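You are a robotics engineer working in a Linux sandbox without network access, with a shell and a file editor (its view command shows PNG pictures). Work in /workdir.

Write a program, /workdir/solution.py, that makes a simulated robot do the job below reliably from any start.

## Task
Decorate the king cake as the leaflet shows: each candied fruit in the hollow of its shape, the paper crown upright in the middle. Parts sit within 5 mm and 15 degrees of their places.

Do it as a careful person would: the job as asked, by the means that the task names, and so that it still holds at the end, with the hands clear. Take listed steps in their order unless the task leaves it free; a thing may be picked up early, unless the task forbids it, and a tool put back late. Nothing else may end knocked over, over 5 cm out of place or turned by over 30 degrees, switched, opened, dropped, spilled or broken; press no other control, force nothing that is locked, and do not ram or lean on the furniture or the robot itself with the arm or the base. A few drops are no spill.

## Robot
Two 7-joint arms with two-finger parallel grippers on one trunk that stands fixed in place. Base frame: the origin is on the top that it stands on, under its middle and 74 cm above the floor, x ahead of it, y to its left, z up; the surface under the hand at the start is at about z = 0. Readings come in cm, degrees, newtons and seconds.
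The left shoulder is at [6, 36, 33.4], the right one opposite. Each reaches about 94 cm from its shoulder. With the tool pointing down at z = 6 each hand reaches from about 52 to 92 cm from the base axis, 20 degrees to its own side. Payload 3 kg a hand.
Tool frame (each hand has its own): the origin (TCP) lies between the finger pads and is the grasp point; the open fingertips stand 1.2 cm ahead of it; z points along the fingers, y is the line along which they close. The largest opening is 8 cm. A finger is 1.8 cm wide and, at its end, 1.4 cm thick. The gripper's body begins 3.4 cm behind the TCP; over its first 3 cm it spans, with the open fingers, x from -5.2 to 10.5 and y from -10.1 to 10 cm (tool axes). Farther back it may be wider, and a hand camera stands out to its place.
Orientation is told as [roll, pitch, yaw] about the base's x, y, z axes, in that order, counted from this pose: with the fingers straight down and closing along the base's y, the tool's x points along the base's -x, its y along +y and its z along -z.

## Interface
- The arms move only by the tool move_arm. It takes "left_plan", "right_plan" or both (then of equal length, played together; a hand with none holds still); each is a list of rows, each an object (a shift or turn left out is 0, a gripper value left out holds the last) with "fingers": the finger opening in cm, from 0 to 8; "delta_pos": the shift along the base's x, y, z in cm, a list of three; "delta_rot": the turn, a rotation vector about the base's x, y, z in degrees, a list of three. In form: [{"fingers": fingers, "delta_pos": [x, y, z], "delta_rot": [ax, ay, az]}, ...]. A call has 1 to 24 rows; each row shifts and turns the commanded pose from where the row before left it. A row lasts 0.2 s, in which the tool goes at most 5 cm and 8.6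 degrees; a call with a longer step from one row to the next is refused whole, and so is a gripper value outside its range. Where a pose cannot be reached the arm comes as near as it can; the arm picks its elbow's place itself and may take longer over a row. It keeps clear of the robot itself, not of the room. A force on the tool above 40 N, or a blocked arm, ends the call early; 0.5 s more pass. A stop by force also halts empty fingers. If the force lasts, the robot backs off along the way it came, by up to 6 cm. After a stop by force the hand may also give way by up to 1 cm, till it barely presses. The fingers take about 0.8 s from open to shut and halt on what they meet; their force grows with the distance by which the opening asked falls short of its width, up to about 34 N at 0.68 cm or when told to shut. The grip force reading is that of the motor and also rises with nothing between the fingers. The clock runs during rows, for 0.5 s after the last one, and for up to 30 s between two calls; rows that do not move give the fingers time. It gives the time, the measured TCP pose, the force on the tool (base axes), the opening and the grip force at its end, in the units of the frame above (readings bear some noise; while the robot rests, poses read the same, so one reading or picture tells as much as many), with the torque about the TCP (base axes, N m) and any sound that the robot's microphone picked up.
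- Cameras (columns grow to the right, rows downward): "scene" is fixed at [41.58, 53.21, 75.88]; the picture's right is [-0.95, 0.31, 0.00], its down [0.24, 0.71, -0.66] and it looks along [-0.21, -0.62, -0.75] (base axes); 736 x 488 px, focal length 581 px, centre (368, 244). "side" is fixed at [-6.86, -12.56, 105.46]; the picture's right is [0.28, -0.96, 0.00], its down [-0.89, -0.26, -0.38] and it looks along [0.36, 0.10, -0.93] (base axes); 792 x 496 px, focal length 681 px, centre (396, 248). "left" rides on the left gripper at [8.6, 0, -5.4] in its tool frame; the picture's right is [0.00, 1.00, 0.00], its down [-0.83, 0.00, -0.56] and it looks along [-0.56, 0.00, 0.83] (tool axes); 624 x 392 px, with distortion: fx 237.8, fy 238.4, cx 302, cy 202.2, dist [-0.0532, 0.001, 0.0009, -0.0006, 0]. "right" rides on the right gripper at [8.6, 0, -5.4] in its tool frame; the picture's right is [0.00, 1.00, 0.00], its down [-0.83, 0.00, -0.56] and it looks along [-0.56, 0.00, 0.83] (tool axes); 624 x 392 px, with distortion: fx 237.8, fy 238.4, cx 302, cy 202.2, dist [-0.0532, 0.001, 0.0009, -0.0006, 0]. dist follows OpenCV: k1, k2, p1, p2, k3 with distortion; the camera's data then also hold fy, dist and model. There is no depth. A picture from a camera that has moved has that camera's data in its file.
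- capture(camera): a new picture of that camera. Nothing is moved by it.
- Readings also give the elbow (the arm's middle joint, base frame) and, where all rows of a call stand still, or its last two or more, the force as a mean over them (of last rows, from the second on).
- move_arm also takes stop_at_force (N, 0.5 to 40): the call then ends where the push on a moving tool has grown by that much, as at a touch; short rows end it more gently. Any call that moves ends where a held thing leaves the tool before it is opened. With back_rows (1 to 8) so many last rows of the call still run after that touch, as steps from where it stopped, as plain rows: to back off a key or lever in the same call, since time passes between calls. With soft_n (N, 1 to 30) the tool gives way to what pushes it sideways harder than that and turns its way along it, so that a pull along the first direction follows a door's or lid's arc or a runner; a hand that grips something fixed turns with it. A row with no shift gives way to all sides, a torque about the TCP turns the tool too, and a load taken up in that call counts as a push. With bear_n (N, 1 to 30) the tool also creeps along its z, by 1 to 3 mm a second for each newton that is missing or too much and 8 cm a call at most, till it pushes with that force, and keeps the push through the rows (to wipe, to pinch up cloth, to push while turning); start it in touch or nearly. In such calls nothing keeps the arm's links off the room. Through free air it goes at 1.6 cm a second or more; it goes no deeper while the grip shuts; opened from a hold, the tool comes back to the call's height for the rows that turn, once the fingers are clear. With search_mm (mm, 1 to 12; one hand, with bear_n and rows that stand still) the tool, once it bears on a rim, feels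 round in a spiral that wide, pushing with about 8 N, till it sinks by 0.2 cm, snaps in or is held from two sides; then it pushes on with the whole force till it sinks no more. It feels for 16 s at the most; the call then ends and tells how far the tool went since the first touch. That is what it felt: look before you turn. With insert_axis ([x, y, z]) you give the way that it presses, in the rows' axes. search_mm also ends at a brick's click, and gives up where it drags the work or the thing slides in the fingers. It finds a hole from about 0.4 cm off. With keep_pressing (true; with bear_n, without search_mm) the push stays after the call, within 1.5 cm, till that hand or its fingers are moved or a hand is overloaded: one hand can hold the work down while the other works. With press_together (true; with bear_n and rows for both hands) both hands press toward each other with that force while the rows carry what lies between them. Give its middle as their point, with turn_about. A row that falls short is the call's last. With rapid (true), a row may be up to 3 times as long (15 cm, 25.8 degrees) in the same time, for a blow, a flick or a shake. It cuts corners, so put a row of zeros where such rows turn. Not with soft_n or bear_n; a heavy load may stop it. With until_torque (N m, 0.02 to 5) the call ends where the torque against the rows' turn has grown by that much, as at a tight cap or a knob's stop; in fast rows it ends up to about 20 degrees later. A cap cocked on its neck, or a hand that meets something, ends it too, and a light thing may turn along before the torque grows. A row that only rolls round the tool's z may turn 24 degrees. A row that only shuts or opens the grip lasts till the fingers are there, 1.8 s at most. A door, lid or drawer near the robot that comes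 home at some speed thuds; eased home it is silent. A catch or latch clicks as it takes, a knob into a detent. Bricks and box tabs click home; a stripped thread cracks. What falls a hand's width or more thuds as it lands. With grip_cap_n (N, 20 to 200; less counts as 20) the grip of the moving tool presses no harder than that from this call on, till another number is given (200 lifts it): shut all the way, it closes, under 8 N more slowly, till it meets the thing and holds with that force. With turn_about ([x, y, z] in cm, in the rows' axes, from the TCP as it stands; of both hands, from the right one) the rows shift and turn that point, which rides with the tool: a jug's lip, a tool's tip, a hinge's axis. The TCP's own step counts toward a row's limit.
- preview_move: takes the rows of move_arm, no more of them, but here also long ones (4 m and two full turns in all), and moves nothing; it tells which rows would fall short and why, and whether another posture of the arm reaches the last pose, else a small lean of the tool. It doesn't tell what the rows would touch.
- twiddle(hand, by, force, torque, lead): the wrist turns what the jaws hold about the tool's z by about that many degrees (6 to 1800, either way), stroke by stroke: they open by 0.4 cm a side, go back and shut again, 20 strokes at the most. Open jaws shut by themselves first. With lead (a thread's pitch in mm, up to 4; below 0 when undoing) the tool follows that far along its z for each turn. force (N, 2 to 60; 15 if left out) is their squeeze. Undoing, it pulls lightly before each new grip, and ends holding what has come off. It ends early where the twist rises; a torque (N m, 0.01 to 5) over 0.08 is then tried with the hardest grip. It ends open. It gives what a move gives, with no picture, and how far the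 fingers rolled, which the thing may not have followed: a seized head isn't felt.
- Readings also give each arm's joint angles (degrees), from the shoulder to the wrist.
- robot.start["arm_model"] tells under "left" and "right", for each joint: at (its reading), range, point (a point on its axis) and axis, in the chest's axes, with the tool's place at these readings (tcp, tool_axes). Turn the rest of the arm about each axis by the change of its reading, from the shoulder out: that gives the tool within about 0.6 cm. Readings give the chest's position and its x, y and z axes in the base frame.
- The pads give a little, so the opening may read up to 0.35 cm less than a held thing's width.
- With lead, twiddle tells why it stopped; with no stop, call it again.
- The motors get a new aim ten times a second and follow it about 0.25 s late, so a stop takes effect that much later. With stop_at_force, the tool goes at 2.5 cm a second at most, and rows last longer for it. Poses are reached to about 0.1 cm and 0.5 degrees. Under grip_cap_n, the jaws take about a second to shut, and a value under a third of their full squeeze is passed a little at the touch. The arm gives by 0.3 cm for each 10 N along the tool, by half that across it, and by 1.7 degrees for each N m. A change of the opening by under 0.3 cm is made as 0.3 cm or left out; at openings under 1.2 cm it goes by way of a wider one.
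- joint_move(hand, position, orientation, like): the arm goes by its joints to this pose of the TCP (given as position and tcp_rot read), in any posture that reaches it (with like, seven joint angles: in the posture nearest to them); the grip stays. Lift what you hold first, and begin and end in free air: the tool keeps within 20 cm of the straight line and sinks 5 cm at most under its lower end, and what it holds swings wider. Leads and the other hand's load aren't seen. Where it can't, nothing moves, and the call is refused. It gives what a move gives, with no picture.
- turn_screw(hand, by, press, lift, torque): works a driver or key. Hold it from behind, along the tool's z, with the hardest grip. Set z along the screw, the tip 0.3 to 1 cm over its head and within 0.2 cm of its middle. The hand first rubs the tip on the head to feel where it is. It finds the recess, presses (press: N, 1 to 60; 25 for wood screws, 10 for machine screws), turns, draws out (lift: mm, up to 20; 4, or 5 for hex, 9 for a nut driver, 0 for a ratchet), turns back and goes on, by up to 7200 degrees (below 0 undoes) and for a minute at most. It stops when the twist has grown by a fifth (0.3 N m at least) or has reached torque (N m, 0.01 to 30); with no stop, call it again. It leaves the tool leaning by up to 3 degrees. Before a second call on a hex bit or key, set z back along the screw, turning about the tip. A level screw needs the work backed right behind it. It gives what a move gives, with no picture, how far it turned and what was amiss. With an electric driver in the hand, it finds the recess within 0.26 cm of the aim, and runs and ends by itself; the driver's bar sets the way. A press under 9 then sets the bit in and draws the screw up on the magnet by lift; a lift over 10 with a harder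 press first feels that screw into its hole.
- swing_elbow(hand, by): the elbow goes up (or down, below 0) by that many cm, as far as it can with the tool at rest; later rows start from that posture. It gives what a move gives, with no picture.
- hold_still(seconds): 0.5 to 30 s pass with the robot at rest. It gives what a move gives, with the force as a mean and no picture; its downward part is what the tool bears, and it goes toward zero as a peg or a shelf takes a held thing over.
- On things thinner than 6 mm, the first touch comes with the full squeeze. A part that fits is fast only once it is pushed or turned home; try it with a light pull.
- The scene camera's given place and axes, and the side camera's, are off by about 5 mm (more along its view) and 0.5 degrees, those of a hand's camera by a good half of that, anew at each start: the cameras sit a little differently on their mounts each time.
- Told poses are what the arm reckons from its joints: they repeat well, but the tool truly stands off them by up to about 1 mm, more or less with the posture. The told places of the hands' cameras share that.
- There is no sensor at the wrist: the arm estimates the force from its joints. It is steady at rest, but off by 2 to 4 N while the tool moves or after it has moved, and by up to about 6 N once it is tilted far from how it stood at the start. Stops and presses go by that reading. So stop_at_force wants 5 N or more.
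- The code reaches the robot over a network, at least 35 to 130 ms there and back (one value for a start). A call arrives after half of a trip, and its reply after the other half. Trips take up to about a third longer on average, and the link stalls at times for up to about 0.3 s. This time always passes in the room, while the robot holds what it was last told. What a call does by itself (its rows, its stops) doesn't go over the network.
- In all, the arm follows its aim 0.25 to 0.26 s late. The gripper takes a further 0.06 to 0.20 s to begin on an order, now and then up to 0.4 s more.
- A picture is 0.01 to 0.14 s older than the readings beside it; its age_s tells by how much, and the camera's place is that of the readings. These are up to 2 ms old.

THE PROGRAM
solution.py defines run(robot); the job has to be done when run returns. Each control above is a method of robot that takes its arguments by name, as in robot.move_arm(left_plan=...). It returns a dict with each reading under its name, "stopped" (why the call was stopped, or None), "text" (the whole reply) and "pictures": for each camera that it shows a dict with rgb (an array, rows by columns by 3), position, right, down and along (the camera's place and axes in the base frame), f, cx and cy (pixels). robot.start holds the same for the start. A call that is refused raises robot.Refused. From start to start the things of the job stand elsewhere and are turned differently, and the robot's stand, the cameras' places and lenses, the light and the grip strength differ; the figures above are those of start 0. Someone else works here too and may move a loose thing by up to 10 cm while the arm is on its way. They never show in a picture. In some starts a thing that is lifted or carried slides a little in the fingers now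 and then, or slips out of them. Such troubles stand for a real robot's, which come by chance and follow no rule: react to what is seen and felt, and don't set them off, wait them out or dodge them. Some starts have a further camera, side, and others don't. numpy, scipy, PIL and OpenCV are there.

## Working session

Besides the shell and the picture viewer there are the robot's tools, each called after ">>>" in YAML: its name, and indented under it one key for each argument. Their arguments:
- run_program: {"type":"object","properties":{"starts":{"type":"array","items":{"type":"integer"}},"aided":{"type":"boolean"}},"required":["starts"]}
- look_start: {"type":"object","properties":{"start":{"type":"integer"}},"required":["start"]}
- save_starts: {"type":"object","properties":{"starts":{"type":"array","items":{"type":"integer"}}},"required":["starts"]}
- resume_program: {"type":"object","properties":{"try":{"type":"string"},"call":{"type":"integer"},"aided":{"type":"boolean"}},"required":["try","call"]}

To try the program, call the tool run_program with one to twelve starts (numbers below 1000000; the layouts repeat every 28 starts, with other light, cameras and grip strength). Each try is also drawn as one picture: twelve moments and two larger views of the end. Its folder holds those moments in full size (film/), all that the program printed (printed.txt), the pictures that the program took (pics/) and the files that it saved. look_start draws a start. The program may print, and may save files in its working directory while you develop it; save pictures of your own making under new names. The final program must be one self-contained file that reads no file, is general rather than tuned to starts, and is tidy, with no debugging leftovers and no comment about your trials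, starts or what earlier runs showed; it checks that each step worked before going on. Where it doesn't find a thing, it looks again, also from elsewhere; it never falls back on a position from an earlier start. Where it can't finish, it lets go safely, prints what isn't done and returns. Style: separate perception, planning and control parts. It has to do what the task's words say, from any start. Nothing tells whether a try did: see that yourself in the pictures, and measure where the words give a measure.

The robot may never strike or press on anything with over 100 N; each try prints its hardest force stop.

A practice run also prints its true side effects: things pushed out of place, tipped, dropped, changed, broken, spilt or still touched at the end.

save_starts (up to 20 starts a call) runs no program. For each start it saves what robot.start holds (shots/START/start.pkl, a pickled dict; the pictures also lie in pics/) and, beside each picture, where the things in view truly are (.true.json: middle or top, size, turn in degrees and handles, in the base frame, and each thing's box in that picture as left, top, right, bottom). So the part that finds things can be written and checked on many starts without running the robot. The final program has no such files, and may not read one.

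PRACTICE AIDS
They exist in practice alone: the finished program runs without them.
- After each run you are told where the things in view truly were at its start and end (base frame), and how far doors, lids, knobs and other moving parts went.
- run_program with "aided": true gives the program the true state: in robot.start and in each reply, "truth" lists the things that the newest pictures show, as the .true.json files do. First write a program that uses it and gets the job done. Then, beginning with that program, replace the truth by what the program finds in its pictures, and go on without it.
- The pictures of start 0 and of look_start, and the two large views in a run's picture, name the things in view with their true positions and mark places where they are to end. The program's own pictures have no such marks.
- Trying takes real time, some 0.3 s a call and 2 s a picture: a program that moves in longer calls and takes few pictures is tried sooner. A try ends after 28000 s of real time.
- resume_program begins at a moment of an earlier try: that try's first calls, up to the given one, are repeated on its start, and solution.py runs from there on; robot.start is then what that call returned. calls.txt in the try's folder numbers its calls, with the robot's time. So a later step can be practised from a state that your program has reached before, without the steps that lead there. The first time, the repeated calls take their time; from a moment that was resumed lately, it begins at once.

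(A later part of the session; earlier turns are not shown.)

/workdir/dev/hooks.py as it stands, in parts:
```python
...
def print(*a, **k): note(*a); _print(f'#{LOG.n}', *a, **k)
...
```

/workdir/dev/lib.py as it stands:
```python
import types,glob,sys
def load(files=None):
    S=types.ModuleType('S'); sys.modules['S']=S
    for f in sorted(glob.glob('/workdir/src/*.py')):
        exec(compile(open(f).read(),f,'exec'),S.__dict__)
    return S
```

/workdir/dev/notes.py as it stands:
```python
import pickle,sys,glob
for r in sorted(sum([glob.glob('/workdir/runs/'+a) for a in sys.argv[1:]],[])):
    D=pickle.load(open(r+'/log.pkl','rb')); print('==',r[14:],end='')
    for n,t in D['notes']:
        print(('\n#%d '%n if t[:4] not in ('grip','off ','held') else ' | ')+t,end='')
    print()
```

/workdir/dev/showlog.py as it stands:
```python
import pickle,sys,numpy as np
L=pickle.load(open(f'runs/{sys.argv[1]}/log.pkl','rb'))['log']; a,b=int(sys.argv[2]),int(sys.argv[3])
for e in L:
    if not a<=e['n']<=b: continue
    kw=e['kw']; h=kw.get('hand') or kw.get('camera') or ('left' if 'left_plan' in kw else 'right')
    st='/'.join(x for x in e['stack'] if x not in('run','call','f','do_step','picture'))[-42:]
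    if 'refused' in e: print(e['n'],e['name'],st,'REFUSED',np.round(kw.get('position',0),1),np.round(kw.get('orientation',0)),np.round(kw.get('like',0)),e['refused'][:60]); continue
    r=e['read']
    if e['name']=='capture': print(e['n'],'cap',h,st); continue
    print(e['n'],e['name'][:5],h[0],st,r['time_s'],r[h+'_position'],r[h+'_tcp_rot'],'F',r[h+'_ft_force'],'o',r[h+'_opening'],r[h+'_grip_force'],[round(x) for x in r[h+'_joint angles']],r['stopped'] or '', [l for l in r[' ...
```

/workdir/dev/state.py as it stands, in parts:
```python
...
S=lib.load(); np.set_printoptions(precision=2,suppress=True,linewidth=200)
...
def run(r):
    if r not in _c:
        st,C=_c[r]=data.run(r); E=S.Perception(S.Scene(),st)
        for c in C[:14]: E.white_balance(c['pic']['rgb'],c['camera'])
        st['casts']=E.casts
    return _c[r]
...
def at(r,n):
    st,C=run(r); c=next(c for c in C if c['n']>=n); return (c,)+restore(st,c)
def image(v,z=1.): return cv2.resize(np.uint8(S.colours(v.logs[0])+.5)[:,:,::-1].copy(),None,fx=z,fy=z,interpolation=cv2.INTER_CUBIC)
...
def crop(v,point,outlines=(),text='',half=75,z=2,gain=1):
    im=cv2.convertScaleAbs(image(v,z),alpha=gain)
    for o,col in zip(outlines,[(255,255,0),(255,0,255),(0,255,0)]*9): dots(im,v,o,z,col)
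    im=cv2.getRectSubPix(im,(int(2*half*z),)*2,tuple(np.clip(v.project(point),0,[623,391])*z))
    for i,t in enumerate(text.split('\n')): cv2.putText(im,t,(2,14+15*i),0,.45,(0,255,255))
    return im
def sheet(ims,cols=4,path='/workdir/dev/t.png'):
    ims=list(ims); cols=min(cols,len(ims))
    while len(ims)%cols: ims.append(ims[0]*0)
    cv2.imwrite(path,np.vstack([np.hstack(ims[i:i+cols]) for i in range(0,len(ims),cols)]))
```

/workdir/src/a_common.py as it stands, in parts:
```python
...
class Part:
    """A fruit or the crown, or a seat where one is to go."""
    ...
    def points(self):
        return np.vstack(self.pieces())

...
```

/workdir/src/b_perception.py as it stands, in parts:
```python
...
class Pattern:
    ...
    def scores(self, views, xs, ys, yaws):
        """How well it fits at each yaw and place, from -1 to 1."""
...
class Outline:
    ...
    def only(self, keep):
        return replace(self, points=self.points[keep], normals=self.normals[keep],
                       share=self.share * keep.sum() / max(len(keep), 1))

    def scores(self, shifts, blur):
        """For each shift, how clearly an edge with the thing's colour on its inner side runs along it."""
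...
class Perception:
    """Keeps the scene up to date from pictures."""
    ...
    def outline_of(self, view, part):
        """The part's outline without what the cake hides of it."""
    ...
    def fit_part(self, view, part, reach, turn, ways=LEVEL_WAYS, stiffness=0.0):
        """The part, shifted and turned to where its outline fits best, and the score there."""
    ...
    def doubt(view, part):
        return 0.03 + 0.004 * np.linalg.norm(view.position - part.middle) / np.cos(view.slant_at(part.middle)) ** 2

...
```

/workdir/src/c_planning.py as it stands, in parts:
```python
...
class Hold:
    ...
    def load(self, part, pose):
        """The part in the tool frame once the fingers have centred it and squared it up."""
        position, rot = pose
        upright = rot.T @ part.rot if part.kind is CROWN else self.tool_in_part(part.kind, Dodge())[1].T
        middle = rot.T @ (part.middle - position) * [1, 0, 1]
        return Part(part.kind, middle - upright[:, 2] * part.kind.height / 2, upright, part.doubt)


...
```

>>> run_program:
  starts: [233,232,242,59,70,80,213,237]

```text
start 233: the program ran to its end; ended at 402 s after 290 calls; force stops 0; side effects: none; picture: runs/061_start233/film.png
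truly, at the start (base frame, cm): candied orange middle [28.4, -7.9, 1.2], turned 9.0 degrees; candied cherry middle [26.7, -71.6, 1.4], turned 3.0 degrees; candied pumpkin strip middle [33.3, -15.1, 1.1], turned 1.0 degrees; candied fig middle [35.8, -62.1, 1.8], turned -7.0 degrees; candied orange middle [32.2, -70.0, 1.2], turned 38.0 degrees; candied cherry middle [39.5, -9.3, 1.4], turned 12.0 degrees; candied pumpkin strip middle [24.5, -65.2, 1.1], turned 41.0 degrees; candied fig middle [27.1, -14.2, 1.8], turned -23.0 degrees; candied orange middle [38.7, -16.0, 1.2], turned -23.0 degrees; candied cherry middle [34.0, -8.8, 1.4], turned -9.0 degrees; candied pumpkin strip middle [37.8, -68.3, 1.1], turned -5.0 degrees; candied fig middle [30.3, -63.5, 1.8], turned 34.0 degrees; paper crown middle [14.9, -84.7, 2.0], turned 12.0 degrees; cinnamon shaker middle [34.7, 15.5, 4.1], turned -90.0 degrees; fruit dish middle [31.0, -66.8, 0.6], turned -73.0 degrees; fruit dish middle [33.5, -11.9, 0.6], turned -98.0 degrees
truly, at the end (base frame, cm): candied orange middle [25.6, -38.0, 5.6], turned -1.0 degrees; candied cherry middle [26.7, -42.1, 5.8], turned 48.0 degrees; candied pumpkin strip middle [29.6, -45.1, 5.6], turned 60.0 degrees; candied fig middle [33.7, -46.2, 6.2], turned 8.0 degrees; candied orange middle [37.9, -45.1, 5.6], turned 120.0 degrees; candied cherry middle [40.9, -42.1, 5.8], turned -33.0 degrees; candied pumpkin strip middle [29.6, -31.0, 5.6], turned 120.0 degrees; candied fig middle [26.5, -33.9, 6.2], turned -23.0 degrees; candied orange middle [37.8, -30.9, 5.6], turned 60.0 degrees; candied cherry middle [33.7, -29.8, 5.8], turned -9.0 degrees; candied pumpkin strip middle [42.0, -38.0, 5.6], turned 0.0 degrees; candied fig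 middle [40.7, -33.8, 6.2], turned 79.0 degrees; paper crown middle [33.6, -38.0, 2.4], turned -29.0 degrees; leaflet middle [57.1, 39.0, 13.3], turned -90.0 degrees; cinnamon shaker middle [34.7, 15.5, 4.1], turned -90.0 degrees; silver sieve middle [34.2, 25.0, 1.2], turned -90.0 degrees
#55 examined orange True 0.03 0.03
#114 examined pumpkin strip True 0.15 0.04
#290 The cake is decorated.
#290 pics 109 cpu 36 sim 401.5

start 232: the program ran to its end; ended at 390 s after 289 calls; force stops 0; side effects: none; picture: runs/061_start232/film.png
truly, at the start (base frame, cm): candied orange middle [28.1, 34.3, 1.2], turned 9.0 degrees; candied cherry middle [28.3, -27.7, 1.4], turned -13.0 degrees; candied pumpkin strip middle [33.0, 27.0, 1.1], turned 1.0 degrees; candied fig middle [39.6, -21.0, 1.8], turned -22.0 degrees; candied orange middle [34.0, -27.6, 1.2], turned 23.0 degrees; candied cherry middle [39.2, 32.8, 1.4], turned 11.0 degrees; candied pumpkin strip middle [27.9, -21.0, 1.1], turned 26.0 degrees; candied fig middle [26.8, 28.0, 1.8], turned -23.0 degrees; candied orange middle [38.4, 26.1, 1.2], turned -24.0 degrees; candied cherry middle [33.7, 33.3, 1.4], turned -9.0 degrees; candied pumpkin strip middle [39.8, -27.4, 1.1], turned -21.0 degrees; candied fig middle [33.9, -20.8, 1.8], turned 19.0 degrees; paper crown middle [36.6, -43.2, 2.0], turned 173.0 degrees; leaflet middle [61.5, 4.6, 13.3], turned -96.0 degrees; fruit dish middle [33.8, -24.2, 0.6], turned -88.0 degrees
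truly, at the end (base frame, cm): candied orange middle [25.5, 1.9, 5.6], turned -1.0 degrees; candied cherry middle [40.9, -2.0, 5.8], turned 47.0 degrees; candied pumpkin strip middle [29.6, 9.0, 5.6], turned -60.0 degrees; candied fig middle [33.8, -6.3, 6.2], turned 8.0 degrees; candied orange middle [37.9, 9.1, 5.6], turned 60.0 degrees; candied cherry middle [26.8, -2.2, 5.8], turned -48.0 degrees; candied pumpkin strip middle [29.6, -5.2, 5.6], turned 59.0 degrees; candied fig middle [26.6, 6.1, 6.2], turned -53.0 degrees; candied orange middle [37.9, -5.1, 5.6], turned -52.0 degrees; candied cherry middle [33.8, 10.1, 5.8], turned -39.0 degrees; candied pumpkin strip middle [42.0, 2.0, 5.6], turned 0.0 degrees; candied fig middle [40.8, 6.2, 6.2], turned 49.0 degrees; paper crown middle [33.7, 1.9, 2.4], turned -134.0 degrees; cinnamon shaker middle [34.7, 55.5, 4.1], turned -90.0 degrees; leaflet middle [57.0, 79.0, 13.3], turned -90.0 degrees; brown cap middle [25.2, 56.0, 0.8], turned 90.0 degrees
#125 examined pumpkin strip True 0.21 0.0
#187 examined fig True 0.17 0.0
#286 examined paper crown True 0.01 0.0
#289 The cake is decorated.
#289 pics 108 cpu 44 sim 390.0

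start 242: the program ran to its end; ended at 530 s after 375 calls; force stops 0; side effects: none; picture: runs/061_start242/film.png
truly, at the start (base frame, cm): candied orange middle [21.6, 33.6, 1.2], turned 17.0 degrees; candied cherry middle [25.8, -21.1, 1.4], turned -25.0 degrees; candied pumpkin strip middle [27.4, 27.1, 1.1], turned 9.0 degrees; candied fig middle [38.3, -17.1, 1.8], turned -35.0 degrees; candied orange middle [31.4, -22.3, 1.2], turned 10.0 degrees; candied cherry middle [32.8, 33.7, 1.4], turned 19.0 degrees; candied pumpkin strip middle [26.9, -14.5, 1.1], turned 13.0 degrees; candied fig middle [21.1, 27.2, 1.8], turned -15.0 degrees; candied orange middle [32.9, 27.0, 1.2], turned -16.0 degrees; candied cherry middle [27.2, 33.5, 1.4], turned -2.0 degrees; candied pumpkin strip middle [37.1, -23.4, 1.1], turned -34.0 degrees; candied fig middle [32.8, -15.7, 1.8], turned 6.0 degrees; paper crown middle [24.2, -39.5, 2.0], turned -84.0 degrees; leaflet middle [57.8, -0.4, 13.3], turned -89.0 degrees; king cake middle [28.7, 7.0, 2.8], turned -90.0 degrees; fruit dish middle [31.9, -18.9, 0.6], turned -101.0 degrees
truly, at the end (base frame, cm): candied orange middle [20.4, 7.0, 5.6], turned -1.0 degrees; candied cherry middle [35.8, 2.8, 5.8], turned -10.0 degrees; candied pumpkin strip middle [24.6, 14.1, 5.6], turned -61.0 degrees; candied fig middle [35.8, 11.1, 6.2], turned -20.0 degrees; candied orange middle [32.8, 14.2, 5.6], turned 57.0 degrees; candied cherry middle [21.6, 3.0, 5.8], turned -43.0 degrees; candied pumpkin strip middle [24.7, -0.1, 5.6], turned 60.0 degrees; candied fig middle [21.6, 11.1, 6.2], turned -90.0 degrees; candied orange middle [32.9, -0.1, 5.6], turned -59.0 degrees; candied cherry middle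 [28.7, 15.2, 5.8], turned -45.0 degrees; candied pumpkin strip middle [36.9, 7.0, 5.6], turned 0.0 degrees; candied fig middle [28.6, -1.2, 6.2], turned 22.0 degrees; paper crown middle [28.8, 7.0, 2.4], turned -179.0 degrees; cinnamon shaker middle [29.7, 60.5, 4.1], turned -90.0 degrees; brown cap middle [20.2, 61.0, 0.8], turned 90.0 degrees; leaflet middle [52.1, 84.0, 13.3], turned -90.0 degrees
#43 Trying again: the orange is not where it was.
#101 examined orange True 32.15 1.45
#339 Trying again: the paper crown has slipped out of the fingers.
#343 Trying again: the left hand has no place to look from.
#375 The cake is decorated.
#375 pics 141 cpu 92 sim 529.9

start 59: the program ran to its end; ended at 431 s after 317 calls; force stops 0; side effects: none; picture: runs/061_start59/film.png
truly, at the start (base frame, cm): candied orange middle [19.8, 30.1, 1.2], turned 38.0 degrees; candied cherry middle [28.1, -26.6, 1.4], turned -11.0 degrees; candied pumpkin strip middle [27.5, 26.0, 1.1], turned 29.0 degrees; candied fig middle [39.2, -19.5, 1.8], turned -20.0 degrees; candied orange middle [33.8, -26.3, 1.2], turned 25.0 degrees; candied cherry middle [30.3, 34.1, 1.4], turned 40.0 degrees; candied pumpkin strip middle [27.5, -19.9, 1.1], turned 27.0 degrees; candied fig middle [21.6, 23.9, 1.8], turned 5.0 degrees; candied orange middle [32.7, 27.8, 1.2], turned 5.0 degrees; candied cherry middle [25.2, 31.9, 1.4], turned 19.0 degrees; candied pumpkin strip middle [39.7, -26.0, 1.1], turned -19.0 degrees; candied fig middle [33.5, -19.6, 1.8], turned 21.0 degrees; paper crown middle [9.2, -14.8, 2.0], turned -113.0 degrees; leaflet middle [61.4, -7.6, 13.3], turned -88.0 degrees; fruit dish middle [33.5, -22.9, 0.6], turned -86.0 degrees; king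 cake middle [33.7, 2.0, 2.8], turned -90.0 degrees
truly, at the end (base frame, cm): candied orange middle [25.6, 1.8, 5.6], turned -178.0 degrees; candied cherry middle [40.8, -2.1, 5.8], turned 49.0 degrees; candied pumpkin strip middle [29.6, 9.0, 5.6], turned -60.0 degrees; candied fig middle [33.7, -6.3, 6.2], turned -5.0 degrees; candied orange middle [37.8, 9.0, 5.6], turned 59.0 degrees; candied cherry middle [33.7, 10.1, 5.8], turned 10.0 degrees; candied pumpkin strip middle [29.6, -5.1, 5.6], turned 60.0 degrees; candied fig middle [26.5, 5.9, 6.2], turned -24.0 degrees; candied orange middle [37.8, -5.1, 5.6], turned -61.0 degrees; candied cherry middle [26.6, -2.3, 5.8], turned -10.0 degrees; candied pumpkin strip middle [42.0, 2.0, 5.6], turned 0.0 degrees; candied fig middle [40.5, 6.1, 6.2], turned 36.0 degrees; paper crown middle [33.7, 1.9, 2.4], turned -125.0 degrees; cinnamon shaker middle [34.7, 55.5, 4.1], turned -90.0 degrees; silver sieve middle [34.2, 65.0, 1.2], turned -90.0 degrees; brown cap middle [25.2, 56.0, 0.8], turned 90.0 degrees
#51 examined orange True 0.0 0.0
#94 examined orange True 32.04 0.03
#189 examined fig True 0.32 0.0
#292 examined fig True 0.34 0.0
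#316 examined fig True 0.35 0.0
#317 The cake is decorated.
#317 pics 117 cpu 55 sim 431.0

start 70: the program ran to its end; ended at 384 s after 293 calls; force stops 0; side effects: none; picture: runs/061_start70/film.png
truly, at the start (base frame, cm): candied orange middle [32.8, 34.8, 1.2], turned -3.0 degrees; candied cherry middle [23.4, -31.0, 1.4], turned 7.0 degrees; candied pumpkin strip middle [36.0, 26.8, 1.1], turned -12.0 degrees; candied fig middle [31.8, -20.8, 1.8], turned -2.0 degrees; candied orange middle [28.8, -28.9, 1.2], turned 43.0 degrees; candied cherry middle [43.4, 31.1, 1.4], turned -1.0 degrees; candied pumpkin strip middle [20.8, -24.8, 1.1], turned 45.0 degrees; candied fig middle [30.2, 29.0, 1.8], turned -36.0 degrees; candied orange middle [41.1, 24.7, 1.2], turned -36.0 degrees; candied cherry middle [38.1, 32.8, 1.4], turned -22.0 degrees; candied pumpkin strip middle [34.2, -26.8, 1.1], turned -1.0 degrees; candied fig middle [26.4, -22.6, 1.8], turned 39.0 degrees; paper crown middle [27.3, -44.9, 2.0], turned -158.0 degrees; leaflet middle [61.4, 0.4, 13.3], turned -89.0 degrees; king cake middle [33.7, 2.0, 2.8], turned -90.0 degrees; fruit dish middle [37.0, 29.8, 0.6], turned -111.0 degrees
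truly, at the end (base frame, cm): candied orange middle [25.5, 1.9, 5.6], turned -2.0 degrees; candied cherry middle [40.7, -2.2, 5.8], turned -7.0 degrees; candied pumpkin strip middle [29.6, 9.1, 5.6], turned -60.0 degrees; candied fig middle [33.7, -6.2, 6.2], turned -2.0 degrees; candied orange middle [37.8, 9.1, 5.6], turned 61.0 degrees; candied cherry middle [26.7, -2.1, 5.8], turned -60.0 degrees; candied pumpkin strip middle [41.9, 1.9, 5.6], turned 1.0 degrees; candied fig middle [26.5, 6.1, 6.2], turned -80.0 degrees; candied orange middle [37.8, -5.1, 5.6], turned -60.0 degrees; candied cherry middle [33.6, 10.3, 5.8], turned -66.0 degrees; candied pumpkin strip middle [29.6, -5.2, 5.6], turned 60.0 degrees; candied fig middle [40.7, 6.1, 6.2], turned 84.0 degrees; paper crown middle [33.6, 1.8, 2.4], turned -118.0 degrees; cinnamon shaker middle [34.7, 55.5, 4.1], turned -90.0 degrees; silver sieve middle [34.2, 65.0, 1.2], turned -90.0 degrees; brown cap middle [25.2, 56.0, 0.8], turned 90.0 degrees
#116 Trying again: the pumpkin strip is not where it was.
#293 The cake is decorated.
#293 pics 111 cpu 46 sim 383.4

start 80: the program ran to its end; ended at 386 s after 287 calls; force stops 0; side effects: none; picture: runs/061_start80/film.png
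truly, at the start (base frame, cm): candied orange middle [20.3, 11.6, 1.2], turned 17.0 degrees; candied cherry middle [33.2, -45.2, 1.4], turned -17.0 degrees; candied pumpkin strip middle [26.1, 5.1, 1.1], turned 9.0 degrees; candied fig middle [45.1, -39.4, 1.8], turned -26.0 degrees; candied orange middle [39.0, -45.6, 1.2], turned 19.0 degrees; candied cherry middle [31.5, 11.7, 1.4], turned 19.0 degrees; candied pumpkin strip middle [33.4, -38.5, 1.1], turned 21.0 degrees; candied fig middle [19.9, 5.2, 1.8], turned -15.0 degrees; candied orange middle [31.6, 5.0, 1.2], turned -16.0 degrees; candied cherry middle [26.0, 11.4, 1.4], turned -2.0 degrees; candied pumpkin strip middle [44.8, -45.8, 1.1], turned -25.0 degrees; candied fig middle [39.4, -38.8, 1.8], turned 15.0 degrees; paper crown middle [23.1, -58.7, 2.0], turned 21.0 degrees; leaflet middle [62.2, -20.4, 13.3], turned -92.0 degrees; fruit dish middle [39.0, -42.2, 0.6], turned -92.0 degrees; king cake middle [33.7, -18.0, 2.8], turned -90.0 degrees
truly, at the end (base frame, cm): candied orange middle [37.8, -25.1, 5.6], turned -59.0 degrees; candied cherry middle [26.7, -22.1, 5.8], turned 44.0 degrees; candied pumpkin strip middle [29.6, -11.0, 5.6], turned -60.0 degrees; candied fig middle [40.8, -13.9, 6.2], turned 34.0 degrees; candied orange middle [37.8, -10.9, 5.6], turned 62.0 degrees; candied cherry middle [40.9, -22.1, 5.8], turned -26.0 degrees; candied pumpkin strip middle [29.7, -25.0, 5.6], turned 60.0 degrees; candied fig middle [26.5, -14.0, 6.2], turned -60.0 degrees; candied orange middle [25.6, -18.0, 5.6], turned 1.0 degrees; candied cherry middle [33.7, -9.9, 5.8], turned -31.0 degrees; candied pumpkin strip middle [42.0, -18.0, 5.6], turned 0.0 degrees; candied fig middle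 [33.8, -26.2, 6.2], turned 14.0 degrees; paper crown middle [33.9, -17.9, 2.4], turned 106.0 degrees; cinnamon shaker middle [34.7, 35.5, 4.1], turned -90.0 degrees; leaflet middle [57.0, 59.0, 13.3], turned -90.0 degrees; silver sieve middle [34.2, 45.0, 1.2], turned -90.0 degrees
#283 examined paper crown True 0.21 0.0
#287 The cake is decorated.
#287 pics 108 cpu 40 sim 386.3

start 213: the program ran to its end; ended at 450 s after 323 calls; force stops 0; side effects: none; picture: runs/061_start213/film.png
truly, at the start (base frame, cm): candied orange middle [16.8, 24.7, 1.2], turned 22.0 degrees; candied cherry middle [29.6, -30.6, 1.4], turned -14.0 degrees; candied pumpkin strip middle [23.1, 18.7, 1.1], turned 13.0 degrees; candied fig middle [41.1, -24.2, 1.8], turned -24.0 degrees; candied orange middle [35.3, -30.7, 1.2], turned 21.0 degrees; candied cherry middle [27.9, 25.7, 1.4], turned 24.0 degrees; candied pumpkin strip middle [29.4, -23.9, 1.1], turned 24.0 degrees; candied fig middle [16.8, 18.3, 1.8], turned -11.0 degrees; candied orange middle [28.6, 19.0, 1.2], turned -11.0 degrees; candied cherry middle [22.4, 25.0, 1.4], turned 3.0 degrees; candied pumpkin strip middle [41.2, -30.6, 1.1], turned -22.0 degrees; candied fig middle [35.4, -23.9, 1.8], turned 17.0 degrees; paper crown middle [49.6, -41.7, 2.0], turned -176.0 degrees; leaflet middle [62.0, 1.4, 13.3], turned -88.0 degrees; fruit dish middle [35.2, -27.3, 0.6], turned -89.0 degrees; king cake middle [33.7, -3.0, 2.8], turned -90.0 degrees
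truly, at the end (base frame, cm): candied orange middle [37.7, -10.1, 5.6], turned -61.0 degrees; candied cherry middle [26.6, -7.0, 5.8], turned 0.0 degrees; candied pumpkin strip middle [29.6, 4.1, 5.6], turned -60.0 degrees; candied fig middle [33.6, -11.2, 6.2], turned 6.0 degrees; candied orange middle [37.8, 4.0, 5.6], turned 64.0 degrees; candied cherry middle [40.8, -7.2, 5.8], turned -21.0 degrees; candied pumpkin strip middle [29.6, -10.0, 5.6], turned 60.0 degrees; candied fig middle [26.6, 1.1, 6.2], turned -26.0 degrees; candied orange middle [25.6, -3.0, 5.6], turned 0.0 degrees; candied cherry middle [33.6, 5.2, 5.8], turned -42.0 degrees; candied pumpkin strip middle [42.0, -3.1, 5.6], turned 0.0 degrees; candied fig middle [40.7, 1.2, 6.2], turned 47.0 degrees; paper crown middle [33.7, -3.0, 2.4], turned -118.0 degrees; cinnamon shaker middle [34.7, 50.5, 4.1], turned -90.0 degrees; leaflet middle [57.1, 74.0, 13.3], turned -90.0 degrees; silver sieve middle [34.2, 60.0, 1.2], turned -90.0 degrees
#78 Trying again: the orange is not where it was.
#177 examined pumpkin strip True 0.15 0.04
#323 The cake is decorated.
#323 pics 118 cpu 54 sim 450.1

start 237: the program ran to its end; ended at 358 s after 283 calls; force stops 0; side effects: none; picture: runs/061_start237/film.png
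truly, at the start (base frame, cm): candied orange middle [32.2, 17.1, 1.2], turned -10.0 degrees; candied cherry middle [25.9, -47.5, 1.4], turned -35.0 degrees; candied pumpkin strip middle [34.5, 8.7, 1.1], turned -18.0 degrees; candied fig middle [38.9, -45.5, 1.8], turned -44.0 degrees; candied orange middle [31.2, -49.5, 1.2], turned 1.0 degrees; candied cherry middle [42.3, 12.1, 1.4], turned -7.0 degrees; candied pumpkin strip middle [28.0, -41.1, 1.1], turned 4.0 degrees; candied fig middle [28.9, 11.5, 1.8], turned -42.0 degrees; candied orange middle [39.3, 6.1, 1.2], turned -42.0 degrees; candied cherry middle [37.2, 14.4, 1.4], turned -28.0 degrees; candied pumpkin strip middle [36.7, -51.6, 1.1], turned -43.0 degrees; candied fig middle [33.7, -43.2, 1.8], turned -3.0 degrees; paper crown middle [18.7, -67.1, 2.0], turned 46.0 degrees; leaflet middle [60.5, -22.5, 13.3], turned -89.0 degrees; fruit dish middle [32.2, -46.3, 0.6], turned -110.0 degrees; king cake middle [33.7, -18.0, 2.8], turned -90.0 degrees
truly, at the end (base frame, cm): candied orange middle [37.8, -10.9, 5.6], turned -122.0 degrees; candied cherry middle [26.6, -22.2, 5.8], turned 41.0 degrees; candied pumpkin strip middle [29.6, -11.0, 5.6], turned -59.0 degrees; candied fig middle [26.6, -13.9, 6.2], turned 31.0 degrees; candied orange middle [25.4, -18.0, 5.6], turned -1.0 degrees; candied cherry middle [33.7, -9.8, 5.8], turned -37.0 degrees; candied pumpkin strip middle [29.6, -25.1, 5.6], turned 60.0 degrees; candied fig middle [40.8, -13.9, 6.2], turned -86.0 degrees; candied orange middle [37.9, -25.2, 5.6], turned -59.0 degrees; candied cherry middle [40.9, -22.1, 5.8], turned -58.0 degrees; candied pumpkin strip middle [41.9, -18.0, 5.6], turned 0.0 degrees; candied fig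 middle [33.7, -26.2, 6.2], turned 12.0 degrees; paper crown middle [33.6, -18.1, 2.4], turned 150.0 degrees; cinnamon shaker middle [34.7, 35.5, 4.1], turned -90.0 degrees; silver sieve middle [34.2, 45.0, 1.2], turned -90.0 degrees; brown cap middle [25.2, 36.0, 0.8], turned 90.0 degrees
#182 examined fig True 0.13 0.0
#283 The cake is decorated.
#283 pics 109 cpu 37 sim 357.8
```

```bash
cd /workdir && python3 - <<'E'
import pickle,glob
for r in sorted(glob.glob('runs/061*')):
    D=pickle.load(open(r+'/log.pkl','rb')); head=''; o=[]
    for n,t in D['notes']:
        if t.startswith(('fig ','cherry','paper','orange','pumpk')): head=t[:2]
        if t.startswith('grip') and head in('fi','ch','pa'): o.append(head[0]+t[5:].replace(' ','/'))
    print(r[14:],*o,'left-tool stops:',sum('left the tool' in (e['read']['stopped'] or '') for e in D['log'] if 'read' in e and e['name']!='capture'))
E
python3 dev/notes.py 061_start59 | grep fig; python3 dev/notes.py 061_start242 | tail -8;  python3 dev/showlog.py 061_start242 333 358 | cut -c1-165
```

```text
213 f2.7/2.4N f2.7/3.0N f2.7/3.2N c2.07/2.0N c2.07/2.9N c2.04/3.0N p5.37/5.9N left-tool stops: 3
232 f2.71/3.1N f2.71/3.1N f2.7/3.5N c2.06/1.7N c2.02/2.5N c2.07/2.0N p5.35/1.5N left-tool stops: 1
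233 f2.7/4.2N f2.7/3.4N f2.67/3.0N c2.06/3.0N c2.03/4.3N c2.06/1.5N p5.28/5.7N left-tool stops: 1
237 f2.71/3.3N f2.71/3.0N f2.69/2.3N c2.06/2.5N c2.05/3.3N c2.09/2.5N p5.39/3.4N left-tool stops: 3
242 f2.57/10.3N f2.59/9.1N c1.91/9.0N f2.58/9.8N c1.94/9.6N c1.93/7.8N c1.93/6.7N p5.4/3.3N p5.02/18.0N p5.3/9.2N left-tool stops: 1
59 f2.7/3.7N f2.7/3.2N f2.69/3.3N c2.06/1.8N c2.04/3.2N c2.04/3.7N p5.39/4.1N left-tool stops: 4
70 f2.69/3.5N f2.69/3.5N f2.73/2.5N c2.03/3.8N c2.06/1.8N c2.03/3.1N p5.35/4.5N left-tool stops: 1
80 f2.67/3.0N f2.7/3.5N f2.7/3.7N c2.04/2.6N c2.01/3.9N c2.07/2.3N p5.34/3.0N left-tool stops: 1
#169 fig l+0 c1 [ 33.51 -19.55] | grip 2.7 3.7N | held [-0.12 -0.   -0.18]
#189 examined fig True 0.32 0.0 | off [-0.3   0.12  0.  ] 0
#189 fig l+42 c7 [21.53 23.92] | grip 2.7 3.2N | off [-0.05  0.07  0.  ] 0
#208 fig r+0 c1 [ 39.25 -19.74] | grip 2.69 3.3N | off [-0.03 -0.09  0.  ] 0
#292 examined fig True 0.34 0.0
#316 examined fig True 0.35 0.0
#306 paper >spot r+42 c8 [ 24.18 -39.58] | grip 5.4 3.3N | off [ 0.06 -0.01  0.  ] 0
#326 paper  l+30 c11 [28.77 31.96] | grip 5.02 18.0N | held None
#339 Trying again: the paper crown has slipped out of the fingers.
#339 paper >spot r+50 c8 [ 24.18 -39.6 ]
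#343 Trying again: the left hand has no place to look from.
#353 paper  l+30 c11 [29.   32.18] | grip 5.3 9.2N | off [-0.04 -0.01 -0.  ] 0
#375 The cake is decorated.
#375 pics 141 cpu 92 sim 529.9
333 cap left te/fill_seats/carry_out/pick_up/sight/look
334 move_ l _seats/carry_out/pick_up/move/arrive/drive 467.9 [28.85, 31.81, 4.45] [-0.2, 29.9, -13.5] F [0.3, 1.3, -1.4] o 6.86 0.1 [7, 8, 4, 164, -3, 38, 0]  
335 cap left decorate/fill_seats/carry_out/pick_up/look
336 move_ l y_out/pick_up/grip_gently/bite/set_fingers 469.2 [28.85, 31.81, 4.46] [-0.2, 29.9, -13.5] F [0.4, 1.4, -0.7] o 5.02 18.0 [7, 8, 4, 164, -3, 38, 0]  
337 move_ l _seats/carry_out/pick_up/move/arrive/drive 470.9 [28.83, 31.87, 12.84] [-0.2, 29.8, -13.5] F [0.7, 0.3, -0.9] o 5.35 0.0 [7, -12, 4, 166, 0, 56, -2]  
338 cap left decorate/fill_seats/carry_out/pick_up/look
339 hold_ r ts/carry_out/pick_up/check_load/is_holding 472.3 [49.98, -35.94, 36.03] [0.1, 0.1, -90.0] F [-1.6, 0.7, -1.8] o 5.9 0.1 [-35, -24, 32, 135, 14, 66, 79]  
340 joint l ick_up/park/travel/swing/joint_move/arrive 479.6 [33.56, 59.1, 36.02] [-0.2, 0.2, 130.0] F [0.4, 0.1, -0.8] o 5.35 0.1 [-40, -35, 0, 148, 0, 67, 90]  
341 move_ r e/fill_seats/carry_out/pick_up/set_fingers 480.6 [49.98, -35.94, 36.02] [0.1, 0.1, -90.0] F [-1.5, 0.5, -1.7] o 6.9 0.1 [-35, -24, 32, 135, 14, 66, 79]  
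342 joint r out/pick_up/travel/swing/joint_move/arrive 483.6 [24.53, -39.41, 12.74] [0.0, 49.9, 20.0] F [0.3, -0.2, 0.3] o 6.9 0.1 [-13, -4, 16, 163, -13, 70, -8]  
343 cap right te/fill_seats/carry_out/pick_up/sight/look
344 joint r t/look_from/travel/swing/joint_move/arrive 485.9 [41.67, -37.91, 17.56] [0.3, 23.4, 60.2] F [-1.4, 0.9, -0.3] o 6.9 0.1 [-33, -12, 38, 154, -16, 50, -45]
345 cap right s/search/look_round/look_at/look_from/look
346 joint r t/look_from/travel/swing/joint_move/arrive 488.9 [15.64, -15.43, 17.53] [-0.3, 23.5, 60.0] F [0.1, 1.8, -1.3] o 6.9 0.1 [24, -37, 47, 168, 27, 67, -18]  
347 cap right s/search/look_round/look_at/look_from/look
348 joint r t/look_from/travel/swing/joint_move/arrive 492.0 [39.93, -15.06, 17.63] [0.1, 23.6, 89.8] F [-2.2, 0.8, -1.2] o 6.9 0.1 [32, -2, 6, 145, -22, 54, -36]  
349 cap right s/search/look_round/look_at/look_from/look
350 joint r k_from/park/travel/swing/joint_move/arrive 496.8 [49.99, -36.02, 36.05] [0.0, 0.0, -90.1] F [-0.3, 1.4, -0.2] o 6.9 0.1 [-35, -24, 32, 135, 13, 66, 79]  
351 joint l t/look_from/travel/swing/joint_move/arrive 499.3 [41.29, 25.55, 26.82] [5.1, 11.2, 49.0] F [1.2, 1.2, -0.2] o 5.35 0.0 [15, -21, -2, 149, 8, 62, 58]  
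352 joint l t/look_from/travel/swing/joint_move/arrive 501.6 [16.97, 2.23, 17.51] [0.1, 23.6, -29.9] F [0.7, 1.7, -0.3] o 5.35 0.1 [68, -7, -1, 150, 16, 57, 25]  
353 cap left s/search/look_round/look_at/look_from/look
354 move_ l e/fill_seats/carry_out/pick_up/set_fingers 504.9 [16.93, 2.24, 17.48] [0.2, 23.6, -30.0] F [0.8, 0.7, 0.1] o 6.95 0.1 [68, -7, -1, 150, 16, 57, 25]  
355 joint l out/pick_up/travel/swing/joint_move/arrive 507.4 [29.12, 32.13, 12.73] [-0.2, 29.8, -2.7] F [1.6, -0.4, -0.7] o 6.95 0.1 [10, -11, -2, 166, 3, 56, 3]  
356 cap left te/fill_seats/carry_out/pick_up/sight/look
357 move_ l _seats/carry_out/pick_up/move/arrive/drive 509.7 [28.96, 31.84, 6.28] [-0.1, 30.0, 1.5] F [0.0, 0.2, -0.2] o 6.95 0.1 [10, 3, -2, 165, 7, 42, 3]  
358 cap left te/fill_seats/carry_out/pick_up/sight/look
```

```bash
cd /workdir && python3 dev/notes.py 061_start232 061_start237 | grep "fig.*held"; python3 dev/showlog.py 061_start59 174 190 | cut -c1-150; python3 - <<'E'
import sys; sys.path.insert(0,'dev')
from state import *
ims=[]
for r,a,b in(('061_start59',175,190),('061_start59',195,208)):
    st,C=run(r); row=[]
    for c in C:
        if a<=c['n']<=b:
            _,sc,E,v=at(r,c['n']); im=image(v,1.6)[230:560,320:650]; cv2.putText(im,str(c['n']),(4,16),0,.6,(0,255,255)); row.append(im)
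    ims+=(row+[row[0]*0]*5)[:5]
sheet(ims,5)
E
```

```text
#164 fig l+10 c2 [ 33.96 -20.95] | grip 2.71 3.1N | held [-0.11 -0.   -0.15]
#187 fig l+30 c6 [26.79 27.95] | grip 2.7 3.5N | held None | off [0.03 0.08 0.  ] 0
174 cap left te/fill_seats/carry_out/pick_up/sight/look
175 move_ l _seats/carry_out/pick_up/move/arrive/drive 261.1 [33.74, -19.87, 2.04] [-0.1, 0.2, 135.1] F [0.0, 0.7, 1.1] o 4.11 0.1 [63, 41, 0, 108, -1
176 cap left decorate/fill_seats/carry_out/pick_up/look
177 move_ l ry_out/pick_up/grip_gently/nip/set_fingers 262.1 [33.74, -19.87, 2.04] [-0.1, 0.2, 135.0] F [0.0, 0.7, 1.0] o 2.91 0.1 [63, 41, 0, 108, -1
178 move_ l ry_out/pick_up/grip_gently/nip/set_fingers 263.1 [33.74, -19.87, 2.03] [-0.1, 0.2, 135.0] F [0.1, 0.7, 1.1] o 2.7 3.7 [63, 41, 0, 108, -1,
179 move_ l _seats/carry_out/pick_up/move/arrive/drive 264.7 [33.74, -19.84, 10.6] [-0.1, 0.2, 135.0] F [0.3, -0.3, 1.0] o 2.7 3.5 [62, 31, 2, 111, -2
180 cap left decorate/fill_seats/carry_out/pick_up/look
181 joint l er/set_down/travel/swing/joint_move/arrive 266.5 [40.75, 6.13, 10.54] [0.1, 0.2, 150.6] F [0.1, -0.4, -0.1] o 2.7 3.4 [39, 10, 2, 146, -1,
182 cap left s/carry_out/deliver/set_down/aim_load/look
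183 move_ l rry_out/deliver/set_down/move/arrive/drive 267.8 [40.9, 6.0, 8.2] [0.0, 0.1, 150.5] F [0.6, -0.4, 1.3] o 2.7 3.3 [39, 15, 2, 145, -1, 21, 
184 cap left s/carry_out/deliver/set_down/aim_load/look
185 move_ l rry_out/deliver/set_down/move/arrive/drive 269.0 [40.86, 5.98, 7.01] [0.0, 0.1, 150.5] F [0.2, -1.1, 0.8] o 2.7 3.2 [39, 17, 2, 144, -2, 1
186 move_ l ats/carry_out/deliver/set_down/set_fingers 270.0 [40.86, 5.98, 7.0] [0.0, 0.1, 150.5] F [0.1, -1.0, 0.9] o 3.4 0.0 [39, 17, 2, 144, -2, 19
187 move_ l rry_out/deliver/set_down/move/arrive/drive 271.4 [40.87, 6.01, 11.6] [0.0, 0.1, 150.5] F [-0.4, 0.4, -0.6] o 3.4 0.1 [38, 9, 3, 145, -1, 2
188 joint l t/look_from/travel/swing/joint_move/arrive 276.2 [44.37, 3.94, 15.77] [-0.2, 23.5, -30.3] F [0.4, 0.3, -0.8] o 3.4 0.0 [38, 18, 1, 119, 4,
189 cap left er/set_down/examine/look_at/look_from/look
190 move_ l e/fill_seats/carry_out/pick_up/set_fingers 279.6 [44.37, 3.94, 15.77] [-0.2, 23.5, -29.8] F [0.3, 0.2, -0.2] o 4.1 0.1 [38, 18, 1, 119, 4,
```

View /workdir/dev/t.png

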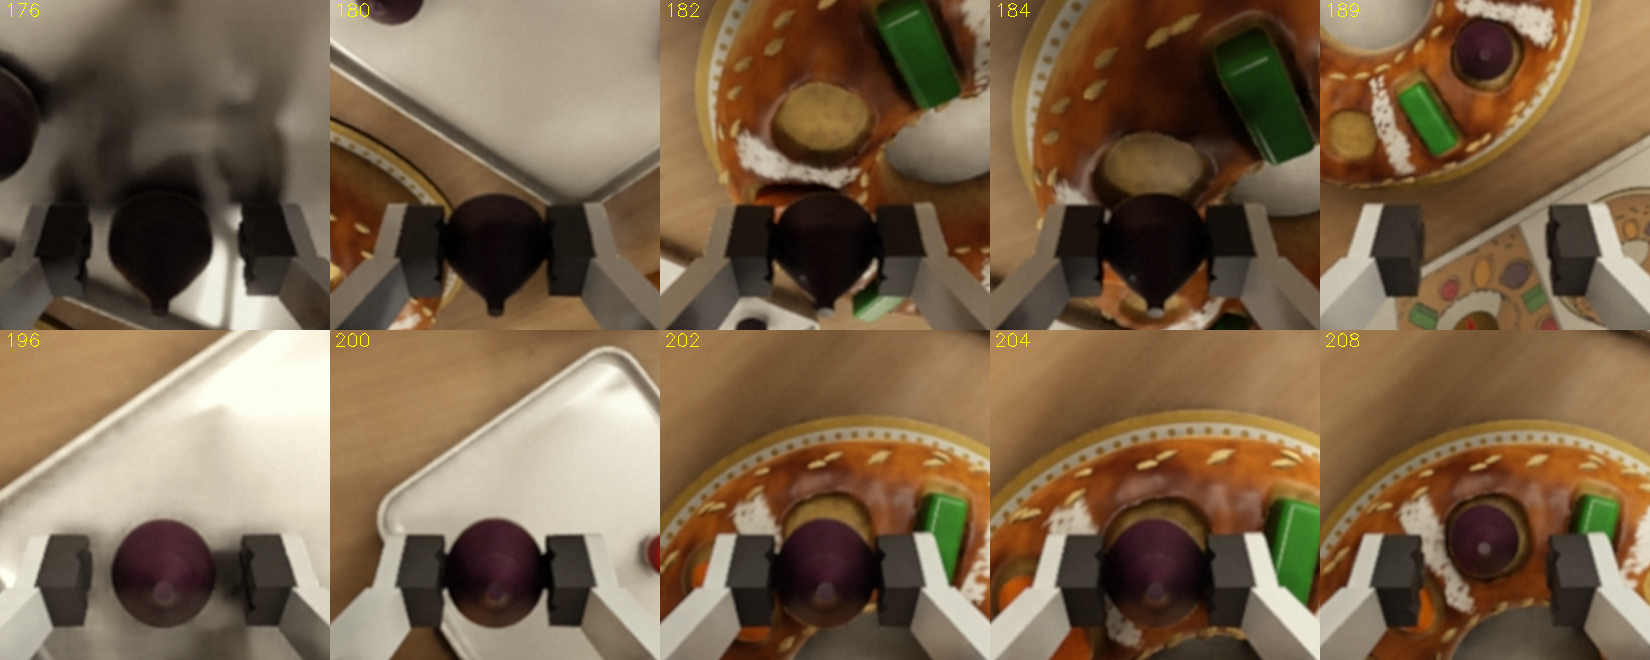

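```bash
cd /workdir && cat > dev/jumps.py <<'E'
import pickle,glob,sys,numpy as np,collections
tot=collections.Counter()
for r in sorted(sum([glob.glob('runs/'+a) for a in sys.argv[1:]],[])):
    L=[e for e in pickle.load(open(r+'/log.pkl','rb'))['log'] if 'scene' in e]
    for e,f in zip(L,L[1:]):
        if e['name']=='capture' and e['stack'][-3:-1]==['sight','look'] or e['name']=='capture' and 'sight' in e['stack'] and 'look_round' not in e['stack']:
            p=np.array(e['read'][e['kw']['camera']+'_position'])
            a=min(e['scene']['parts'],key=lambda q:np.linalg.norm(q[1][:2]-p[:2])); 
            B=[q for q in f['scene']['parts'] if q[0]==a[0]]
            if not B: continue
            b=min(B,key=lambda q:np.linalg.norm(q[1]-a[1])); d=np.linalg.norm(b[1]-a[1]); tot[a[0]]+=1
            if 0.18<d<2: print(r[5:],e['n'],a[0],'z%.0f'%p[2],a[1][:2].round(2),round(a[3],2),'->',b[1][:2].round(2),round(b[3],2))
print(tot)
E
python3 dev/jumps.py '049*' '061*'; python3 - <<'E'
import sys; sys.path.insert(0,'dev')
from state import *
ims=[]
for r,n in(('061_start59',172),('061_start59',174),('061_start232',169),('061_start232',171)):
    c,sc,E,v=at(r,n); p=np.array(c['read'][c['camera']+'_position']); a=min(sc.parts,key=lambda q:np.linalg.norm(q.foot[:2]-p[:2]))
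    b,s=E.fit_part(v,a,0.8,0); s0=E.outline_of(v,a).scores(np.zeros((1,3)),0.8)[0]
    ims.append(crop(v,a.middle,[E.outline_of(v,a).points,E.outline_of(v,b).points],'%d %.2f %.2f doubt %.2f'%(c['n'],s0,s,E.doubt(v,a)),50,3.5,2))
sheet(ims,4)
E
```

```text
049_start233 201 fig z5 [ 35.86 -62.24] 0.09 -> [ 35.87 -62.  ] 0.09
049_start233 219 fig z11 [ 30.27 -63.5 ] 0.13 -> [ 30.15 -63.68] 0.1
049_start239 172 fig z11 [30.01 25.18] 0.09 -> [30.2  25.05] 0.09
049_start241 165 fig z5 [ 40.94 -24.11] 0.1 -> [ 41.1  -24.22] 0.09
049_start241 185 fig z5 [ 35.3  -23.85] 0.09 -> [ 35.41 -24.03] 0.09
049_start242 178 fig z11 [ 38.48 -17.25] 0.14 -> [ 38.33 -17.1 ] 0.1
061_start213 304 paper crown z13 [ 49.7  -41.75] 0.21 -> [ 49.66 -41.57] 0.11
061_start232 171 fig z5 [ 33.96 -20.84] 0.09 -> [ 33.95 -21.03] 0.08
061_start233 175 fig z5 [ 30.27 -63.35] 0.1 -> [ 30.33 -63.59] 0.09
061_start242 356 paper crown z13 [29.   32.18] 0.49 -> [28.84 31.84] 0.11
061_start59 172 fig z11 [ 33.51 -19.55] 0.12 -> [ 33.69 -19.68] 0.1
Counter({'orange': 134, 'pumpkin strip': 130, 'fig': 124, 'cherry': 124, 'paper crown': 51})
```

View /workdir/dev/t.png

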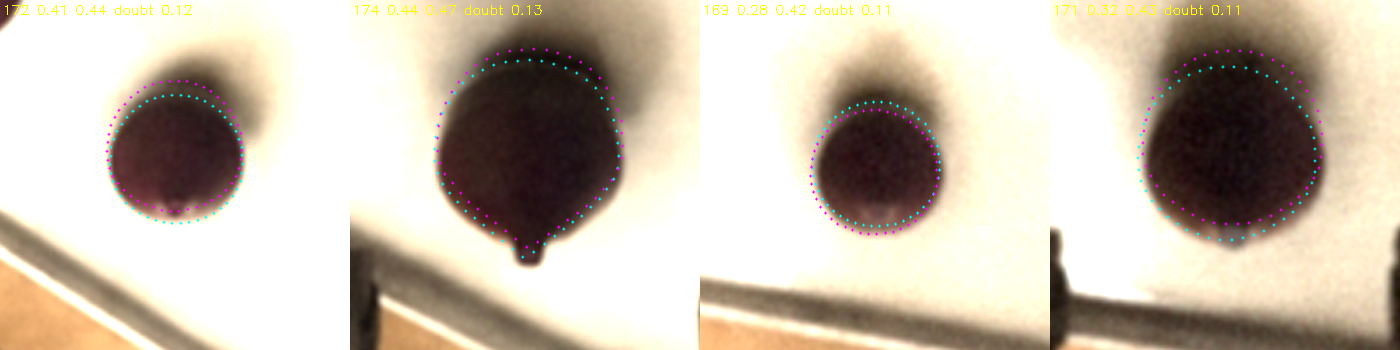

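```bash
cd /workdir && cat > dev/figfit.py <<'E'
import sys; sys.path.insert(0,'dev')
from state import *
T={233:[(35.8,-62.1),(27.1,-14.2),(30.3,-63.5)],232:[(39.6,-21.0),(26.8,28.0),(33.9,-20.8)],242:[(38.3,-17.1),(21.1,27.2),(32.8,-15.7)],59:[(39.2,-19.5),(21.6,23.9),(33.5,-19.6)],
70:[(31.8,-20.8),(30.2,29.0),(26.4,-22.6)],80:[(45.1,-39.4),(19.9,5.2),(39.4,-38.8)],213:[(41.1,-24.2),(16.8,18.3),(35.4,-23.9)],237:[(38.9,-45.5),(28.9,11.5),(33.7,-43.2)]}
cases=[]
for s,F in T.items():
    r='061_start%d'%s; st,C=run(r)
    for c in C:
        if 'sight' in c['stack'] and 'look_round' not in c['stack']:
            p=np.array(c['read'][c['camera']+'_position']); f=min(F,key=lambda f:np.linalg.norm(f-p[:2]))
            if np.linalg.norm(f-p[:2])<1.5: cases.append((s,c['n'],p[2],f)+at(r,c['n'])[1:])
plain=S.Perception.outline_of
for low in (-1,0.15,0.35,0.6):
    def oo(self,view,part):
        o=plain(self,view,part); return replace(o.only(o.points[:,2]>part.foot[2]+low),share=o.share)
    S.Perception.outline_of=oo; R=[]
    for s,n,z,f,sc,E,v in cases:
        a=S.Part(S.FIG,np.array([*f,0.4]),np.eye(3)); b,score=E.fit_part(v,a,1.0,0); u=(v.position-a.foot)[:2]; u/=np.linalg.norm(u)
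        R.append((z,(b.foot-a.foot)[:2]@u,score))
    R=np.array(R)
    for m in (R[:,0]>8,R[:,0]<8): print(low,m.sum(),'mean %.2f'%R[m,1].mean(),np.sort(R[m,1])[[0,1,2,-5,-4,-3,-2,-1]],'score',np.sort(R[m,2])[:2])
E
python3 dev/figfit.py
```

```text
-1 24 mean -0.05 [-0.21 -0.18 -0.17  0.01  0.03  0.1   0.11  0.11] score [0.39 0.39]
-1 24 mean 0.03 [-0.17 -0.12 -0.11  0.16  0.17  0.25  0.32  0.35] score [0.3  0.35]
0.15 24 mean -0.05 [-0.21 -0.18 -0.17  0.01  0.03  0.1   0.11  0.11] score [0.39 0.39]
0.15 24 mean 0.03 [-0.17 -0.12 -0.11  0.16  0.17  0.25  0.32  0.35] score [0.3  0.35]
0.35 24 mean -0.01 [-0.14 -0.14 -0.13  0.04  0.06  0.07  0.11  0.25] score [0.39 0.41]
0.35 24 mean 0.03 [-0.17 -0.12 -0.12  0.13  0.19  0.2   0.27  0.31] score [0.3  0.35]
0.6 24 mean -0.02 [-0.14 -0.14 -0.13  0.03  0.03  0.04  0.07  0.25] score [0.39 0.41]
0.6 24 mean 0.03 [-0.17 -0.12 -0.11  0.13  0.16  0.2   0.27  0.31] score [0.3  0.35]
```

```bash
cd /workdir && python3 - <<'E'
import pickle,glob,numpy as np
A={a[0]:a[1] for a in pickle.load(open('/tmp/A.pkl','rb'))}
o=[]
for r,k in A.items():
    for e in pickle.load(open('runs/'+r+'/log.pkl','rb'))['log']:
        if 'read' in e and e['name']=='move_arm' and 'grip_gently' in e['stack']:
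            h='left' if 'left_plan' in e['kw'] else 'right'; a=e['kw'][h+'_plan'][-1].get('fingers')
            if a==5.32: o.append((round(k),e['read'][h+'_opening'],e['read'][h+'_grip_force']))
print(*['%d:%.2f/%.1f'%x for x in sorted(o)])
L=[e for e in pickle.load(open('runs/061_start242/log.pkl','rb'))['log'] if 'scene' in e]; last=None
for e in L:
    c=[tuple(p[1][:2].round(0)) for p in e['scene']['parts'] if 'crown' in p[0]]
    if c!=last: print(e['n'],np.array(c).tolist()); last=c
E
```

```text
24:5.31/1.4 24:5.37/1.7 24:5.42/2.8 24:5.43/2.4 25:5.38/1.5 25:5.45/2.0 26:5.31/0.0 26:5.40/2.2 26:5.41/2.6 27:5.39/3.2 28:5.33/0.7 29:5.21/4.8 29:5.36/1.5 29:5.42/2.2 29:5.42/2.3 30:5.39/1.5 31:5.40/1.9 32:5.31/1.7 33:5.22/4.3 33:5.33/1.5 33:5.33/8.2 34:4.99/19.2 34:5.34/2.4 35:5.38/2.2 35:5.40/3.3 35:5.43/2.7 36:5.32/0.4 36:5.46/6.8 40:5.34/1.3 40:5.41/3.6 41:5.38/2.7 41:5.40/2.8 42:5.38/3.2 42:5.42/3.0 42:5.43/3.1 43:5.38/3.4 44:5.30/5.3 45:5.42/3.0 46:5.22/23.4 46:5.37/4.5 46:5.37/10.5 47:5.19/4.5 48:5.33/1.3 48:5.40/3.0 49:5.16/25.6 50:5.42/4.3 51:5.20/3.6 51:5.24/4.6 51:5.34/3.8 55:5.32/5.3 55:5.36/2.4 57:5.36/4.2 62:5.23/4.2 63:5.22/3.7 64:5.35/2.7 67:5.25/5.3 67:5.34/1.3 67:5.39/3.8 70:5.39/3.9 71:5.14/27.1 71:5.33/0.6 72:5.22/4.8 72:5.31/1.3 72:5.34/0.1 74:4.91/20.3 77:5.24/4.4 78:5.31/1.6 78:5.37/3.6
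1 []
36 [[24.0, -40.0]]
105 [[24.0, -40.0], [25.0, -40.0]]
107 [[24.0, -40.0], [24.0, -40.0]]
316 [[24.0, -40.0]]
325 [[24.0, -40.0], [29.0, 32.0]]
337 [[24.0, -40.0]]
344 []
354 [[29.0, 32.0]]
362 []
371 [[29.0, 7.0]]
```

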